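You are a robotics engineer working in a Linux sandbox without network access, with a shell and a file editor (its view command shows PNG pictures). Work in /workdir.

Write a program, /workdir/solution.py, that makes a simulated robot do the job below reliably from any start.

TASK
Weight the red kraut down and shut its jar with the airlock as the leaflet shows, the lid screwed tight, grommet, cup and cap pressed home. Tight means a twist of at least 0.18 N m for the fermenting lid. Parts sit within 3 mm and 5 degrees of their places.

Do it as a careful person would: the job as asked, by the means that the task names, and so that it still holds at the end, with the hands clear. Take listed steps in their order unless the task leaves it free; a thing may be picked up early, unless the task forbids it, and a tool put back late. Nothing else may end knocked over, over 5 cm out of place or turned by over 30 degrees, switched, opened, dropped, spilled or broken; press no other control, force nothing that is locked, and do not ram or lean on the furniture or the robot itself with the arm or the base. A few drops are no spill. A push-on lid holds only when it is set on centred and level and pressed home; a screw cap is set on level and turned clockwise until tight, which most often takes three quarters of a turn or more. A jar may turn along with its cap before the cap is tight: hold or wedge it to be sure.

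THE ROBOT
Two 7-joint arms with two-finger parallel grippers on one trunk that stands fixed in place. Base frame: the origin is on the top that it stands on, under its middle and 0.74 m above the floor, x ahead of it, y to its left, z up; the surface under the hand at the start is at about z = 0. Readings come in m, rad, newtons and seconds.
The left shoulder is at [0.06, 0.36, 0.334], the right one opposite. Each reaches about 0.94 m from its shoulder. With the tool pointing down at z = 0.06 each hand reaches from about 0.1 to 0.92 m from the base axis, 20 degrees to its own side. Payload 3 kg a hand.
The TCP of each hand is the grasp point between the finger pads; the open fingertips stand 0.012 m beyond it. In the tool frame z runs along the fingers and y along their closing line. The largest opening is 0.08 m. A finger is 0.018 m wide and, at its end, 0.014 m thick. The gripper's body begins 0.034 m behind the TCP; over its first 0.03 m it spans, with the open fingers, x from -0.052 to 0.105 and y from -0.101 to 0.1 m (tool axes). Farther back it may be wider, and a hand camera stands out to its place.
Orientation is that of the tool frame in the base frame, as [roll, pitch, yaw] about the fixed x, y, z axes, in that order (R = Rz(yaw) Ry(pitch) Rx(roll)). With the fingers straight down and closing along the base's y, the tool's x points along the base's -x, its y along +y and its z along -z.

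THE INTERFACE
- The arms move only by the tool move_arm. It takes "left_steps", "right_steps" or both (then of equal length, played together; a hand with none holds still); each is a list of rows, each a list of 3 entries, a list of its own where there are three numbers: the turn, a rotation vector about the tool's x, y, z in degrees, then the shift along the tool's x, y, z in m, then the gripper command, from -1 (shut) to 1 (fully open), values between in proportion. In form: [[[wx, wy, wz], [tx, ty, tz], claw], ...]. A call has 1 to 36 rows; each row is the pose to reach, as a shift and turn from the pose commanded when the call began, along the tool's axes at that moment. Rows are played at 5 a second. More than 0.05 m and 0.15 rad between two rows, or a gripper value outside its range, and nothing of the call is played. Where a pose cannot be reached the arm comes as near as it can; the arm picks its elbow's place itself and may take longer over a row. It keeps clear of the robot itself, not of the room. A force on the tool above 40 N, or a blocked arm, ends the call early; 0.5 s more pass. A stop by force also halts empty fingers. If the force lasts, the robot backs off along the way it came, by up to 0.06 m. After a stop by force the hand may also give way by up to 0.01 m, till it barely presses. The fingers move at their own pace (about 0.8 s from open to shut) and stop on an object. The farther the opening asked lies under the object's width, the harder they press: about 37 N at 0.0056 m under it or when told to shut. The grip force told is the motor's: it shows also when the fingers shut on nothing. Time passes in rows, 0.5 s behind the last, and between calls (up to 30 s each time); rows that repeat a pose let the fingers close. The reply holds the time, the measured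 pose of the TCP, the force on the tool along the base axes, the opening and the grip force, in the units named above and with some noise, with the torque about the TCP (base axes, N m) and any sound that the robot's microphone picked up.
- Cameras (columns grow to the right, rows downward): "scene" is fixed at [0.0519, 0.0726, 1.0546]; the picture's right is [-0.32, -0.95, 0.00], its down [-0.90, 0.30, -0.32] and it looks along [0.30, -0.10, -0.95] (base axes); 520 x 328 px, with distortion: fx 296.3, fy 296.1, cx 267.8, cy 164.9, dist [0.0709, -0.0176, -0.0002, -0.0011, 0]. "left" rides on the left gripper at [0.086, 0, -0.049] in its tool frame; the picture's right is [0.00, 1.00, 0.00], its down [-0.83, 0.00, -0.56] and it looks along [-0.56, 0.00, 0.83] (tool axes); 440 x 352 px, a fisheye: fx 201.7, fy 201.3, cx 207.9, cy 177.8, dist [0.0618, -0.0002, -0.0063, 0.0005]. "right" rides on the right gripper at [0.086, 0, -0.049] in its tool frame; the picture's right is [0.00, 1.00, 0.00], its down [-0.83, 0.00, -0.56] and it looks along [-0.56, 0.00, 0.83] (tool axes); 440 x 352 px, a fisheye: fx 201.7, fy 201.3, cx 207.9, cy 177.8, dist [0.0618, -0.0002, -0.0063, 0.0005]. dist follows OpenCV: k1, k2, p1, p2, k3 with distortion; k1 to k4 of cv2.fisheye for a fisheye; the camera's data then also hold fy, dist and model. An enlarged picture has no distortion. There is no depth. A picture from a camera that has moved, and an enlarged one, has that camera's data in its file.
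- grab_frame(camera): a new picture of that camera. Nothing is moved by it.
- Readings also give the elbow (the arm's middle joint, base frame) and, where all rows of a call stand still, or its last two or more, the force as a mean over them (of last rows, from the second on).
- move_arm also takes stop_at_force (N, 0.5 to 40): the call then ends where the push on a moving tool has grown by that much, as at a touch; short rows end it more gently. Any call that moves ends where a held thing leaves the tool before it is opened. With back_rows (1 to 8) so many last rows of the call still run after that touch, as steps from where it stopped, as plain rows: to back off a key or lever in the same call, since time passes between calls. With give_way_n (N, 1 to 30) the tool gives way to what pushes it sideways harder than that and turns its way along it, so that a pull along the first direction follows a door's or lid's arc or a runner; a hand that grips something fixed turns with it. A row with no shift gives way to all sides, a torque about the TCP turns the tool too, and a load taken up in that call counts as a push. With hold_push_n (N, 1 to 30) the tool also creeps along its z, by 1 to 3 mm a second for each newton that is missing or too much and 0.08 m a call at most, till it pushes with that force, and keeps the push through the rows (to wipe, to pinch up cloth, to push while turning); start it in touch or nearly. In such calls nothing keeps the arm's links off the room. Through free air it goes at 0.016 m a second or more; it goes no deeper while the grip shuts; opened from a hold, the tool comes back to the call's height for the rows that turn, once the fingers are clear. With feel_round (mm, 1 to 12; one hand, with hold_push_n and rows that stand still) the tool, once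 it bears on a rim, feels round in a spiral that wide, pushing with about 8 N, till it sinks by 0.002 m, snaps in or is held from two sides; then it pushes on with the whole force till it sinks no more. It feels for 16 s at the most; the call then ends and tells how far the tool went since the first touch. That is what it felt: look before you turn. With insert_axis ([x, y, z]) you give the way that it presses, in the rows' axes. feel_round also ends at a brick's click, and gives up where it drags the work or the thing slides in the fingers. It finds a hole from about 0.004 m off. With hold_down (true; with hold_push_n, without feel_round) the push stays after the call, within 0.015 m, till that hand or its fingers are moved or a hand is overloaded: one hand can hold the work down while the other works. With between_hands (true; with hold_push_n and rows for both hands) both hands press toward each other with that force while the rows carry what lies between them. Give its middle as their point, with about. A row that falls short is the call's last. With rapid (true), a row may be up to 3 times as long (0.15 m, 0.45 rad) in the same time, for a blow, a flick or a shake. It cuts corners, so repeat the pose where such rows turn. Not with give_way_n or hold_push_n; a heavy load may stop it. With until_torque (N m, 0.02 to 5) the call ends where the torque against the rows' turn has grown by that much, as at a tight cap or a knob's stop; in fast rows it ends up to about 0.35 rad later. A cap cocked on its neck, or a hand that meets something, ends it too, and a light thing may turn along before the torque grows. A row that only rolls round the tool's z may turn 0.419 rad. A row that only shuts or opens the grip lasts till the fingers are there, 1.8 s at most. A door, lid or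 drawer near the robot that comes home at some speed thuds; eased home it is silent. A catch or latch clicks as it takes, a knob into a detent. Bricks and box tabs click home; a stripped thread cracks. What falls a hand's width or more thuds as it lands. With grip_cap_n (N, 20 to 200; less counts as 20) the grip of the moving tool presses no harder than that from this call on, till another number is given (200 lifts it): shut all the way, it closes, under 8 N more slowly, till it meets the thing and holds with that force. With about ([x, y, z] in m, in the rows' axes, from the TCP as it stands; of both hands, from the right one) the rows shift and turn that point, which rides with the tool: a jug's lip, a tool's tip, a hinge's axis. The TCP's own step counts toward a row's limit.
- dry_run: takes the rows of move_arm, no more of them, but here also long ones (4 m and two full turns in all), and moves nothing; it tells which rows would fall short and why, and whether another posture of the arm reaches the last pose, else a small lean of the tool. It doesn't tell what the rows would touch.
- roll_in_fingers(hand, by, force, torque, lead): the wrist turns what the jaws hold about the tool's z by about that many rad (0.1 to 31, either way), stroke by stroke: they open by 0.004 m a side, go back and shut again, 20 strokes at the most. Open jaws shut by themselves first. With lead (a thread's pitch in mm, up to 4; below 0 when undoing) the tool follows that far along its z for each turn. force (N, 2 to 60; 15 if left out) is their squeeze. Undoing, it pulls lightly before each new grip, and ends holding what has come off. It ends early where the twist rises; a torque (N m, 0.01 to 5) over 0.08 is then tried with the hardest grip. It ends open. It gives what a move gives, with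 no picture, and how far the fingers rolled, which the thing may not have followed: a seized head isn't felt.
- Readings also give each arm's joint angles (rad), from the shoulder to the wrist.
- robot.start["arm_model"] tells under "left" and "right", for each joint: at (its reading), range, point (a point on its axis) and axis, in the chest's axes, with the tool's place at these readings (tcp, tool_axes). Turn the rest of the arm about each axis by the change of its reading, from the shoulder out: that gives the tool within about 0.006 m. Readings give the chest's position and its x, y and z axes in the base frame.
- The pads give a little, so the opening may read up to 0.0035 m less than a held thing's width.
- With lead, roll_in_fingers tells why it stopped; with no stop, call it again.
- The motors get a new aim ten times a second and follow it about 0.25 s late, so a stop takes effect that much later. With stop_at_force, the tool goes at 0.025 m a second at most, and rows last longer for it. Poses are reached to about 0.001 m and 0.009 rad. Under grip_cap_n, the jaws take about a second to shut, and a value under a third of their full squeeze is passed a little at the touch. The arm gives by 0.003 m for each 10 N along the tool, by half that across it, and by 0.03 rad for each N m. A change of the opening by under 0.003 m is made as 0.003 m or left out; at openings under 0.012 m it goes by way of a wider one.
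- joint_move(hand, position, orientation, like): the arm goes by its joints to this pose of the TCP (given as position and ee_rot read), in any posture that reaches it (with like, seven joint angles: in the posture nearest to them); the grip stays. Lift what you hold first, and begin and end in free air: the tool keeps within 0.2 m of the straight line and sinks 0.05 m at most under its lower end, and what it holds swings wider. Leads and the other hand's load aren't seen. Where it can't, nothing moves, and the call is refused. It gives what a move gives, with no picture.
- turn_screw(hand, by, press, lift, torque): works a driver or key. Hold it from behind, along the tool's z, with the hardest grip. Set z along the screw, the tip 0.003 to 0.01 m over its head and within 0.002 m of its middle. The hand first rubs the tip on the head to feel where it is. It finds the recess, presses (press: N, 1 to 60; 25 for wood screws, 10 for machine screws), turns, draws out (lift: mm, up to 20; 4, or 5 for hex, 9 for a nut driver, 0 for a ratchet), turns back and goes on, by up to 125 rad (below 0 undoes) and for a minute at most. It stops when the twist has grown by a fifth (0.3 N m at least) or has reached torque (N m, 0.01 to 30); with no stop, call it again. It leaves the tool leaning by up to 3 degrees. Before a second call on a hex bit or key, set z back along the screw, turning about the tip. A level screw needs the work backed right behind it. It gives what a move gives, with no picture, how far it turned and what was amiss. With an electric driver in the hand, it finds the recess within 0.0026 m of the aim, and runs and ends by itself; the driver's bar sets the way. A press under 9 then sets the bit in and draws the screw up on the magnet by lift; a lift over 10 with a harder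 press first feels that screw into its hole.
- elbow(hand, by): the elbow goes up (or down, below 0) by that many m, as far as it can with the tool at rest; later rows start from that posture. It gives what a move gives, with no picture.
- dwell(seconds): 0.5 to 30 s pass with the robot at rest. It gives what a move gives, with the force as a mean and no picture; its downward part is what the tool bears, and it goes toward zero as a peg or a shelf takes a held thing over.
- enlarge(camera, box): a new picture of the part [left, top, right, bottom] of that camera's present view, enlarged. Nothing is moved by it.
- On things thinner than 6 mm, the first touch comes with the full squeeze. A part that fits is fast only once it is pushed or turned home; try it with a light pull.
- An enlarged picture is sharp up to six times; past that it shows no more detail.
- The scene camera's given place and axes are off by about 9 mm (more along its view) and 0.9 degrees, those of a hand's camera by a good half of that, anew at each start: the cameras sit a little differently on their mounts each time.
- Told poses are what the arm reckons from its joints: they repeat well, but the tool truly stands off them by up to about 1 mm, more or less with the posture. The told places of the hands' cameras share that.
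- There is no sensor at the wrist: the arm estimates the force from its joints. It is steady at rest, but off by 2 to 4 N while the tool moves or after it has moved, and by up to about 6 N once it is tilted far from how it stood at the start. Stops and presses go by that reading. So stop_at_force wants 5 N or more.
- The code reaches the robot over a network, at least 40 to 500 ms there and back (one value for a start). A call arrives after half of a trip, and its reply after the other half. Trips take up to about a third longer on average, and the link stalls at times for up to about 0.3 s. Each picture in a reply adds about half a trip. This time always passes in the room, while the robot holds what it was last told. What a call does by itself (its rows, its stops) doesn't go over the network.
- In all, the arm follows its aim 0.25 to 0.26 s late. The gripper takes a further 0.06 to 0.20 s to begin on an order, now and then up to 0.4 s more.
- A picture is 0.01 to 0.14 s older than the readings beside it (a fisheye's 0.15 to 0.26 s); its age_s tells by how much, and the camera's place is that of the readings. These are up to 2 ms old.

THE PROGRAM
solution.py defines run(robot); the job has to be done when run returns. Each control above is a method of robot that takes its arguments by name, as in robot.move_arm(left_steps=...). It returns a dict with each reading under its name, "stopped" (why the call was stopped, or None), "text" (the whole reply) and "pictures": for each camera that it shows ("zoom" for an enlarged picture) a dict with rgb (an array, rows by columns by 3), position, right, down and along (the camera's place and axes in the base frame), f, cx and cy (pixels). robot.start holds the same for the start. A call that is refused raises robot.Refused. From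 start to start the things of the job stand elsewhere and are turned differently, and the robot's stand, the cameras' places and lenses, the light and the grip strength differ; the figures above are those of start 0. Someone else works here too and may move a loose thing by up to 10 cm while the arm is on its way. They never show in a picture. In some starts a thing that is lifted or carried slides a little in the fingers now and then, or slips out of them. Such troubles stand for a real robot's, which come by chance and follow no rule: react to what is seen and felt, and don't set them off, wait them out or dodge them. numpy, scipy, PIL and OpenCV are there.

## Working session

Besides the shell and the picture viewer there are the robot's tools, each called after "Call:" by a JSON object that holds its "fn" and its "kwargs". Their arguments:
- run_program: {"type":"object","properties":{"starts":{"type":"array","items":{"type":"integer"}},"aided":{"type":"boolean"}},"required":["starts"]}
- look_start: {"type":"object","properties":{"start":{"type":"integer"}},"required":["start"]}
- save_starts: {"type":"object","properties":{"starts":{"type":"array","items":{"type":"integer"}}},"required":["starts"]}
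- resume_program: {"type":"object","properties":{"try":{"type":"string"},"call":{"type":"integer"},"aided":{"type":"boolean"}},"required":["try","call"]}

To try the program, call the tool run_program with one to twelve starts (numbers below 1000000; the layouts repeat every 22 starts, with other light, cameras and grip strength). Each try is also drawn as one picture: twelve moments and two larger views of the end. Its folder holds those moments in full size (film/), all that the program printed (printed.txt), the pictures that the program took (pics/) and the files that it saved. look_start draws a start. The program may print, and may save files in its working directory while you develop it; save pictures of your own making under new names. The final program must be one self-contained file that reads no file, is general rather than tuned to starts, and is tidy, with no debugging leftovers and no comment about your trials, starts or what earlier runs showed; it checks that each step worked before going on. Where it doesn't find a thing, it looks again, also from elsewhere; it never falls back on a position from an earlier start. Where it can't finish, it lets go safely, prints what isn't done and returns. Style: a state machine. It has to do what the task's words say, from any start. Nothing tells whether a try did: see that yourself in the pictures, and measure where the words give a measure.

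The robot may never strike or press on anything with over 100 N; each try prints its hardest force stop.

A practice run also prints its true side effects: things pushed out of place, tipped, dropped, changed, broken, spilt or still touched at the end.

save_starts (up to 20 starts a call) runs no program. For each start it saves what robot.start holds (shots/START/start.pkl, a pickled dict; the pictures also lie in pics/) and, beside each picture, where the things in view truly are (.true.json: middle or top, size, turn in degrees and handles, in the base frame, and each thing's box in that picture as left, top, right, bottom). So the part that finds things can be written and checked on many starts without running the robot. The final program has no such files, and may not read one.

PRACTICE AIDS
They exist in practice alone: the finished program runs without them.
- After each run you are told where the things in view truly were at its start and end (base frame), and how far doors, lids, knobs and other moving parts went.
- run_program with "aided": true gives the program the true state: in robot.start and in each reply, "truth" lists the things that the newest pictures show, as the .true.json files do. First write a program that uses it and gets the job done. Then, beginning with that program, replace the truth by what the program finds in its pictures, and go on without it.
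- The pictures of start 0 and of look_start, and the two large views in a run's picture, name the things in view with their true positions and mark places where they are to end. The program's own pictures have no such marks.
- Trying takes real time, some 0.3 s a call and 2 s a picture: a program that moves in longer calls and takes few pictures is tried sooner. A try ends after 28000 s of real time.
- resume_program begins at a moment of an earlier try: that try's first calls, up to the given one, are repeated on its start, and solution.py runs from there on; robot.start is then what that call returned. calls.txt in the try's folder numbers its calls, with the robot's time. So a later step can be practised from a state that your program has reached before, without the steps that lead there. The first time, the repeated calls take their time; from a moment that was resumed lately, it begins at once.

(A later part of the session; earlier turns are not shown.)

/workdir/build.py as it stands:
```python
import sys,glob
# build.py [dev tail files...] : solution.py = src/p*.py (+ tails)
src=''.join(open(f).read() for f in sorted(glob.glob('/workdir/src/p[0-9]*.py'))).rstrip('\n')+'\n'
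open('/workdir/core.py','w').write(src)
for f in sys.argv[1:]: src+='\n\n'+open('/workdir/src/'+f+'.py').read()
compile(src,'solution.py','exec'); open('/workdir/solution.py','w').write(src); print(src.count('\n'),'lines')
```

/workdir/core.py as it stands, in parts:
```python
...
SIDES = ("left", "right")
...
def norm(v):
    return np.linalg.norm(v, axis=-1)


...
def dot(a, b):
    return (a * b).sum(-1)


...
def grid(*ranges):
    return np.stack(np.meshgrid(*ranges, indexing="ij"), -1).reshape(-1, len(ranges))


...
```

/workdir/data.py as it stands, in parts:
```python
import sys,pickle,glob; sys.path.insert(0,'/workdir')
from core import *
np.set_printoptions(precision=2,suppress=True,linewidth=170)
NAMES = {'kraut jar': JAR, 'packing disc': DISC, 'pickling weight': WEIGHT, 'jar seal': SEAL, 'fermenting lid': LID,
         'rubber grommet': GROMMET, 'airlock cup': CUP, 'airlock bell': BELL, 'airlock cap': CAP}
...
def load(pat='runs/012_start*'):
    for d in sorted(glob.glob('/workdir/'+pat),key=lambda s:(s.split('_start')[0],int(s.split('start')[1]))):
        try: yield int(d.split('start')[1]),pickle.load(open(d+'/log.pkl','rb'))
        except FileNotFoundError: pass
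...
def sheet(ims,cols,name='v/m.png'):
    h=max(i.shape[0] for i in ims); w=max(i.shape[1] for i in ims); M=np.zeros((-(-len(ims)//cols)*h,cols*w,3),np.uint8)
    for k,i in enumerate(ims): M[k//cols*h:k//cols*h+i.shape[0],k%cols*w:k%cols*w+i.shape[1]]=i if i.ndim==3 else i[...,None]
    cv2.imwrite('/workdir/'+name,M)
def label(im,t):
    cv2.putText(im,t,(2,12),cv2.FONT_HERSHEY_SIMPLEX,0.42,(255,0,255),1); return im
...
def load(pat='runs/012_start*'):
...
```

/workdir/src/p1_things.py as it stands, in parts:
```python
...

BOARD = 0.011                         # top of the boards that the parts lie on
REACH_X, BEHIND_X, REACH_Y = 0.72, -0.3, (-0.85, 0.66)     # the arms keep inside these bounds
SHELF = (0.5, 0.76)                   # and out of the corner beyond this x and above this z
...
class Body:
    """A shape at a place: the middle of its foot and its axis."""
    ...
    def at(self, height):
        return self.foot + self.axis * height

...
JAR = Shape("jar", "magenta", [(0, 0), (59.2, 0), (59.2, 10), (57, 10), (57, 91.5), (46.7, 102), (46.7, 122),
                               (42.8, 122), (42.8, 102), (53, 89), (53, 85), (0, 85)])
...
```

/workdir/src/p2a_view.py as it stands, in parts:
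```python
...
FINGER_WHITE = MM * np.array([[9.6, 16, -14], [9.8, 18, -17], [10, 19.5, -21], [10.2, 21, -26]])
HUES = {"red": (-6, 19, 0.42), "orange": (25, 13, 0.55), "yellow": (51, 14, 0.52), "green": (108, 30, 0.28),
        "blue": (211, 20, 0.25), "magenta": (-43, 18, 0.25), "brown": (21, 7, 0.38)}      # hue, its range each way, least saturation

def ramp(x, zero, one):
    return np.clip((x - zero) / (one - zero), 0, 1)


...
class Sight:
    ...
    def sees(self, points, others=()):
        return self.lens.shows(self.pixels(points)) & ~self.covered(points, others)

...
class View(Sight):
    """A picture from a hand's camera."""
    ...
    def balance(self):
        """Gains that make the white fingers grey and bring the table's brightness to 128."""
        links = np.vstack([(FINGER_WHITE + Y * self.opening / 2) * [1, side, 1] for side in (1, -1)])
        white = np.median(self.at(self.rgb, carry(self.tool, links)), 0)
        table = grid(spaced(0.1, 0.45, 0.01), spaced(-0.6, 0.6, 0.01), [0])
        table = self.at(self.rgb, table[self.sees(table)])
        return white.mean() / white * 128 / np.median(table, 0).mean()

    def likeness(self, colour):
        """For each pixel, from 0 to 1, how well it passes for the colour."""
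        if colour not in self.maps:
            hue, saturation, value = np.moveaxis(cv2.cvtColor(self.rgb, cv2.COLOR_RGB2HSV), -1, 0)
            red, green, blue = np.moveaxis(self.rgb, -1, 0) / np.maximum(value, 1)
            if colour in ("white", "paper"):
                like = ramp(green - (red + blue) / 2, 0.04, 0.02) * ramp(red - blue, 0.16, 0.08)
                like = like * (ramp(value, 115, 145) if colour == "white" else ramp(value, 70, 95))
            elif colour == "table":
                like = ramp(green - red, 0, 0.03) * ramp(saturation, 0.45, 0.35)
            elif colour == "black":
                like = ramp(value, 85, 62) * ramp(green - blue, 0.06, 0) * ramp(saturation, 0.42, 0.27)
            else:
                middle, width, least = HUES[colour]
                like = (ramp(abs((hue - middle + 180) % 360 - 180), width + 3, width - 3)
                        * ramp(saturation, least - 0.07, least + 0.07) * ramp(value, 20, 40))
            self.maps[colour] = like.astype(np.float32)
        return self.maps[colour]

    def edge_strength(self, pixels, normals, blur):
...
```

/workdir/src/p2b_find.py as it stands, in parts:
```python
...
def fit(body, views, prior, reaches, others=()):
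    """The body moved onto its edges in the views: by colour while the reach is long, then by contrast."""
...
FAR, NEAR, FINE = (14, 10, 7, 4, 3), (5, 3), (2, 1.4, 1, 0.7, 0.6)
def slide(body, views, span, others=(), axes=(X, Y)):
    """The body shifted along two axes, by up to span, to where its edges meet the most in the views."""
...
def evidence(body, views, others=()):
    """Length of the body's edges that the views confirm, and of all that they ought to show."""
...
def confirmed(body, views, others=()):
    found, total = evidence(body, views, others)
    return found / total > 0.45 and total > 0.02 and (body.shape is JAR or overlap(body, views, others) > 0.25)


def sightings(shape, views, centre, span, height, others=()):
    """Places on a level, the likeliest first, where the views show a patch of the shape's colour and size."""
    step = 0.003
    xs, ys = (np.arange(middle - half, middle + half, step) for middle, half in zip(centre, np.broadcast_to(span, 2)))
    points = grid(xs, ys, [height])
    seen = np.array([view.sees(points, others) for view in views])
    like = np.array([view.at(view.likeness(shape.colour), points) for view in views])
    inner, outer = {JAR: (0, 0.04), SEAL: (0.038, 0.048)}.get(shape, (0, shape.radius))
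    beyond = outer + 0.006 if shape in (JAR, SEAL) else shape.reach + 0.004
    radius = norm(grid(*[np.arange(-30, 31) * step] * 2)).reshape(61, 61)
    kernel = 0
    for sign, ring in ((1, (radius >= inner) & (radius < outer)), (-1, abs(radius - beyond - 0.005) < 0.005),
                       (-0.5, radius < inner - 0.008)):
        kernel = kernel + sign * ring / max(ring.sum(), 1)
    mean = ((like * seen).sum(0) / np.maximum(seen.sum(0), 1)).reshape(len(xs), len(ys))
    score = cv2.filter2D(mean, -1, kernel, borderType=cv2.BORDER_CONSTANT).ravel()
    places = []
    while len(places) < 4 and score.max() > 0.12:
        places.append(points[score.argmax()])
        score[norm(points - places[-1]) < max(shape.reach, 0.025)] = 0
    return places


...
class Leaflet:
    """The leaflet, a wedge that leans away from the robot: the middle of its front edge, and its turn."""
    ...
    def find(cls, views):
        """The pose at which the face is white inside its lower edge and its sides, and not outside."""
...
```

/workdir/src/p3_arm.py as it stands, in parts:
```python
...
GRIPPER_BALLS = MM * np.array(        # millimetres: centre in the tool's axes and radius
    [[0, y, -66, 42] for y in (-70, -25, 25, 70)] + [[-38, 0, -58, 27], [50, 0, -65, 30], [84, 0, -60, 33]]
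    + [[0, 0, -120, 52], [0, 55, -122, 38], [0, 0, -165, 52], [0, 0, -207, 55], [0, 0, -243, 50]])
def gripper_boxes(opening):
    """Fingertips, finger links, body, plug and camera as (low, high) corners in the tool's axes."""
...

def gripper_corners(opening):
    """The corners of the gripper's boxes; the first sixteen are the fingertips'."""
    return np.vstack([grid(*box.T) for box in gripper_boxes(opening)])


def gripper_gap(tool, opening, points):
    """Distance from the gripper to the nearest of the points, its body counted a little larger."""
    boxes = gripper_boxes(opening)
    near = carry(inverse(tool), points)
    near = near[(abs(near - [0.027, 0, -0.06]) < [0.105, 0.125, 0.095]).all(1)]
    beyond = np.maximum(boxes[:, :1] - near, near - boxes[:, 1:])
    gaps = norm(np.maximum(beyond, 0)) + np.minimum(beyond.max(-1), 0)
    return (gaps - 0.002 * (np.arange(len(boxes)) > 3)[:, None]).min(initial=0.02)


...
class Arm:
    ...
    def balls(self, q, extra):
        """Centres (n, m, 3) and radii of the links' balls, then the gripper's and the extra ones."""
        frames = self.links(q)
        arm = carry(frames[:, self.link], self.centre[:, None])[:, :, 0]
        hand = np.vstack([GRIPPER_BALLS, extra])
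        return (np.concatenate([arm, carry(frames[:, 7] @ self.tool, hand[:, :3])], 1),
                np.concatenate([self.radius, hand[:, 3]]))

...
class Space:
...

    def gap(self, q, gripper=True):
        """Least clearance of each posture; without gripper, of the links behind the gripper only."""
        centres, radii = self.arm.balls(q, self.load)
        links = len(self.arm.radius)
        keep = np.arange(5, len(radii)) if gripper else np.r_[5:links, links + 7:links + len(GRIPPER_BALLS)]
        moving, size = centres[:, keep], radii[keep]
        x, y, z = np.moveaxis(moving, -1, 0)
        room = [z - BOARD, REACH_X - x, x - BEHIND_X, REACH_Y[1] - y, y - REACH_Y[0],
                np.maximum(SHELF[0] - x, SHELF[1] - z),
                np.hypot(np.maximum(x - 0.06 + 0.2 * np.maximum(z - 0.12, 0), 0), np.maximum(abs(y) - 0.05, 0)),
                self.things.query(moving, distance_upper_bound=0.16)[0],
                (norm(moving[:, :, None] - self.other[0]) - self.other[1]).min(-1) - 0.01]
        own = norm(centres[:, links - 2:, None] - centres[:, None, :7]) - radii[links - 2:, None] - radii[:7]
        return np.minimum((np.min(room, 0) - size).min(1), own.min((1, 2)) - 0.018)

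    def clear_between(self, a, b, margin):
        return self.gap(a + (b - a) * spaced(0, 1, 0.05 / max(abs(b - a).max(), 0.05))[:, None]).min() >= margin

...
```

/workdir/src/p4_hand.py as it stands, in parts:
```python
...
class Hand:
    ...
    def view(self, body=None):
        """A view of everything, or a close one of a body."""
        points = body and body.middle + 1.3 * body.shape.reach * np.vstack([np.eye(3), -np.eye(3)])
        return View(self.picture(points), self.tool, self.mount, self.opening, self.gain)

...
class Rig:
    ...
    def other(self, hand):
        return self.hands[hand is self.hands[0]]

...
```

```bash
cd /workdir && python3 - <<'E'
s=open('src/p3_arm.py').read()
old=s[s.index('    def gap(self, q, gripper=True):'):s.index('    def clear_between(')]
new='''    def gap(self, q, gripper=True):
        """Least clearance of each posture; without gripper, that may come near the table and the things."""
        centres, radii = self.arm.balls(q, self.load)
        links = len(self.arm.radius)
        moving = centres[:, 5:]
        x, y, z = np.moveaxis(moving, -1, 0)
        things = np.minimum(z - BOARD, self.things.query(moving, distance_upper_bound=0.16)[0])
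        if not gripper:
            things[:, links - 5:links + 2] = things[:, links - 5 + len(GRIPPER_BALLS):] = 1
        room = [things, REACH_X - x, x - BEHIND_X, REACH_Y[1] - y, y - REACH_Y[0],
                np.maximum(SHELF[0] - x, SHELF[1] - z),
                np.hypot(np.maximum(x - 0.06 + 0.2 * np.maximum(z - 0.12, 0), 0), np.maximum(abs(y) - 0.05, 0)),
                (norm(moving[:, :, None] - self.other[0]) - self.other[1]).min(-1) - 0.01]
        own = norm(centres[:, links - 2:, None] - centres[:, None, :7]) - radii[links - 2:, None] - radii[:7]
        return np.minimum((np.min(room, 0) - radii[5:]).min(1), own.min((1, 2)) - 0.018)

'''
s=s.replace(old,new)
old=s[s.index('def gripper_corners('):s.index('def gripper_gap(')]
new='''def gripper_edges(opening):
    """Points along the edges of the gripper's boxes."""
    out = []
    for low, high in gripper_boxes(opening):
        points = grid(*(np.linspace(a, b, 3 + int((b - a) / 0.025)) for a, b in zip(low, high)))
        out.append(points[(np.isclose(points, low) | np.isclose(points, high)).sum(1) > 1])
    return np.vstack(out)


'''
s=s.replace(old,new)
open('src/p3_arm.py','w').write(s)

s=open('src/p2a_view.py').read()
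s=s.replace('''            elif colour == "table":
                like = ramp(green - red, 0, 0.03) * ramp(saturation, 0.45, 0.35)
''','')
s=s.replace('''"brown": (21, 7, 0.38)}      # hue, its range each way, least saturation''','''"brown": (21, 7, 0.38), "wood": (37, 11, 0.2)}''')
s=s.replace('''HUES = {"red": (-6, 19, 0.42),''','''HUES = {                              # hue, its range each way, least saturation
    "red": (-6, 19, 0.42),''').replace('''        "blue": (211''','''    "blue": (211''')
open('src/p2a_view.py','w').write(s)

s=open('src/p2b_find.py').read()
s=s.replace('''def sightings(shape''','''def colour_share(views, points, colour, others):
    """For each point, how well it passes for the colour, as a mean over the views that show it."""
    seen = np.array([view.sees(points, others) for view in views])
    like = np.array([view.at(view.likeness(colour), points) for view in views])
    return (like * seen).sum(0) / np.maximum(seen.sum(0), 1)


def sightings(shape''')
s=s.replace('''    seen = np.array([view.sees(points, others) for view in views])
    like = np.array([view.at(view.likeness(shape.colour), points) for view in views])
    inner,''','''    inner,''')
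s=s.replace('''    mean = ((like * seen).sum(0) / np.maximum(seen.sum(0), 1)).reshape(len(xs), len(ys))
''','''    mean = colour_share(views, points, shape.colour, others).reshape(len(xs), len(ys))
''')
s=s.replace('''def colour_share(''','''def measure(body, views, prior, others=(), span=0.008, axes=(X, Y)):
    """A body that is about where it is thought to be, fitted to the views; None if they don't bear it out."""
    starts = [body, slide(body, views, span, others, axes), fit(body, views, prior, NEAR, others)]
    best = max((fit(start, views, prior, FINE, others) for start in starts),
               key=lambda fitted: np.dot(evidence(fitted, views, others), [1, -0.3]))
    return best if confirmed(best, views, others) else None


def colour_share(''')
s+='''

class Ground:
    """The height of what covers the table, cell by cell: the boards, and cloth that lies about."""

    CELL, CORNER, CLOTH = 0.003, np.array([0, -0.81]), 0.075

    def __init__(self, views, others):
        self.heights = np.zeros((230, 500), np.float32)
        self.cells = grid(*map(np.arange, self.heights.shape)) * self.CELL + self.CORNER
        for colour, level, top in (("wood", BOARD, BOARD), ("blue", 0.03, self.CLOTH)):
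            share = colour_share(views, np.c_[self.cells, np.full(len(self.cells), level)], colour, others)
            patches = cv2.morphologyEx(np.uint8(share > 0.5).reshape(self.heights.shape), cv2.MORPH_OPEN, np.ones((3, 3)))
            for outline in cv2.findContours(patches, cv2.RETR_EXTERNAL, cv2.CHAIN_APPROX_SIMPLE)[0]:
                if cv2.contourArea(outline) * self.CELL ** 2 > 0.01:
                    cv2.fillConvexPoly(self.heights, cv2.convexHull(outline), top)
        self.heights = cv2.dilate(self.heights, np.ones((3, 3)))

    def level(self, points):
        index = np.rint((points[..., :2] - self.CORNER) / self.CELL).astype(int)
        return self.heights[tuple(np.moveaxis(np.clip(index, 0, np.array(self.heights.shape) - 1), -1, 0))]

    def gap(self, points):
        return (points[..., 2] - self.level(points)).min(-1)

    def points(self):
        cloth = self.cells[self.heights.ravel() > 2 * BOARD][::7]
        return np.c_[cloth, np.full(len(cloth), self.CLOTH)]
'''
open('src/p2b_find.py','w').write(s)
s=open('src/p1_things.py').read()
s=s.replace("BOARD = 0.011  ","BOARD = 0.01   ")
open('src/p1_things.py','w').write(s)
E
python3 build.py && cat > /tmp/t_ground.py <<'E'
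import sys,time; sys.path.insert(0,'/workdir')
from data import *
ims=[]
for k,L in load():
    sv=[s for s in L['store'] if s[0]=='survey']; th=L['truth']
    G={h:View(*[s for s in sv if s[1]==h][0][2]).balance() for h in SIDES}
    V=[View(*s[2],G[s[1]]) for s in sv]; lf=Leaflet.find(V); jar=Body(JAR,np.array(th['kraut jar']['centre'])*[1,1,0])
    t=time.time(); g=Ground(V,[lf,jar]); t=time.time()-t
    P=np.c_[g.cells,np.full(len(g.cells),0.01)]
    seen=np.array([v.sees(P,[lf,jar]) for v in V]); im=sum(v.at(v.rgb,P)*s[:,None] for v,s in zip(V,seen))/np.maximum(seen.sum(0),1)[:,None]
    im=np.ascontiguousarray(np.clip(im,0,255).astype(np.uint8).reshape(230,500,3)[...,::-1])
    e=cv2.erode(g.heights,np.ones((3,3)))!=g.heights; im[e]=(0,0,255); ims.append(label(im,f'{k} {t:.1f}s'))
sheet(ims,3)
E
python3 /tmp/t_ground.py
```

```text
1095 lines
```

View /workdir/v/m.png

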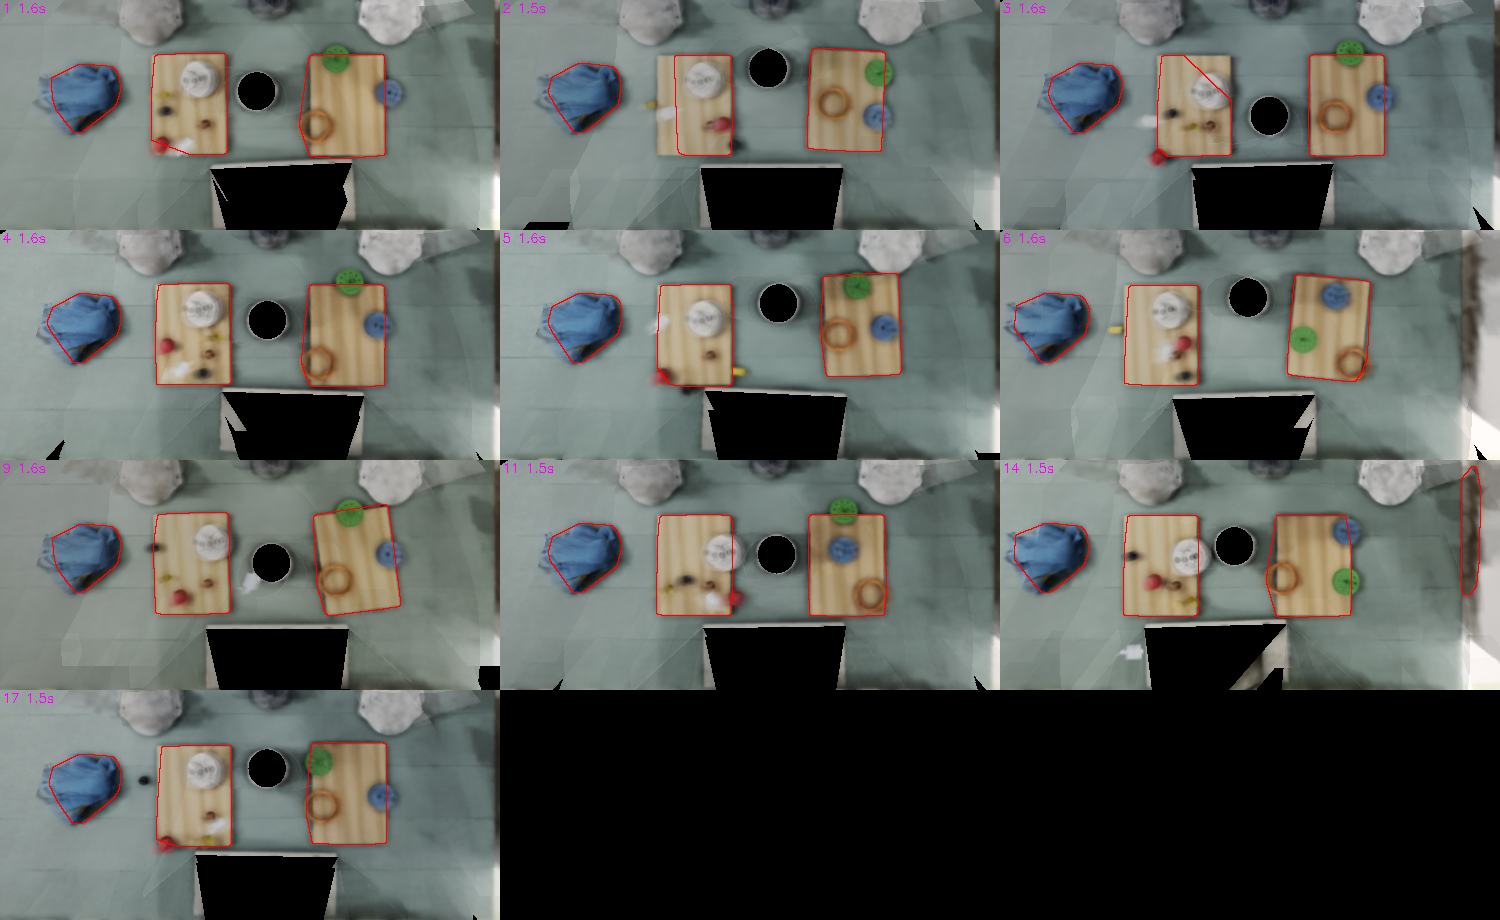

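```bash
cd /workdir && python3 - <<'E'
s=open('src/p2b_find.py').read()
old=s[s.index('            patches = cv2.morphologyEx('):s.index('        self.heights = cv2.dilate(')]
new='''            patches = np.uint8(share > 0.5).reshape(self.heights.shape)
            for operation, size in ((cv2.MORPH_OPEN, 3), (cv2.MORPH_CLOSE, 17), (cv2.MORPH_OPEN, 7)):
                patches = cv2.morphologyEx(patches, operation, np.ones((size, size)))
            for outline in cv2.findContours(patches, cv2.RETR_EXTERNAL, cv2.CHAIN_APPROX_SIMPLE)[0]:
                if cv2.contourArea(outline) * self.CELL ** 2 > 0.01:
                    corners = cv2.boxPoints(cv2.minAreaRect(outline)) if colour == "wood" else cv2.convexHull(outline)
                    cv2.fillConvexPoly(self.heights, np.rint(corners).astype(np.int32), top)
'''
s=s.replace(old,new)
open('src/p2b_find.py','w').write(s)
s=open('src/p2a_view.py').read()
s=s.replace('''                        * ramp(saturation, least - 0.07, least + 0.07) * ramp(value, 20, 40))
''','''                        * ramp(saturation, least - 0.07, least + 0.07) * ramp(value, 20, 40))
                if colour == "wood":
                    like = like * ramp(saturation, 0.6, 0.5)
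''')
open('src/p2a_view.py','w').write(s)
E
python3 build.py && python3 /tmp/t_ground.py
```

```text
1100 lines
```

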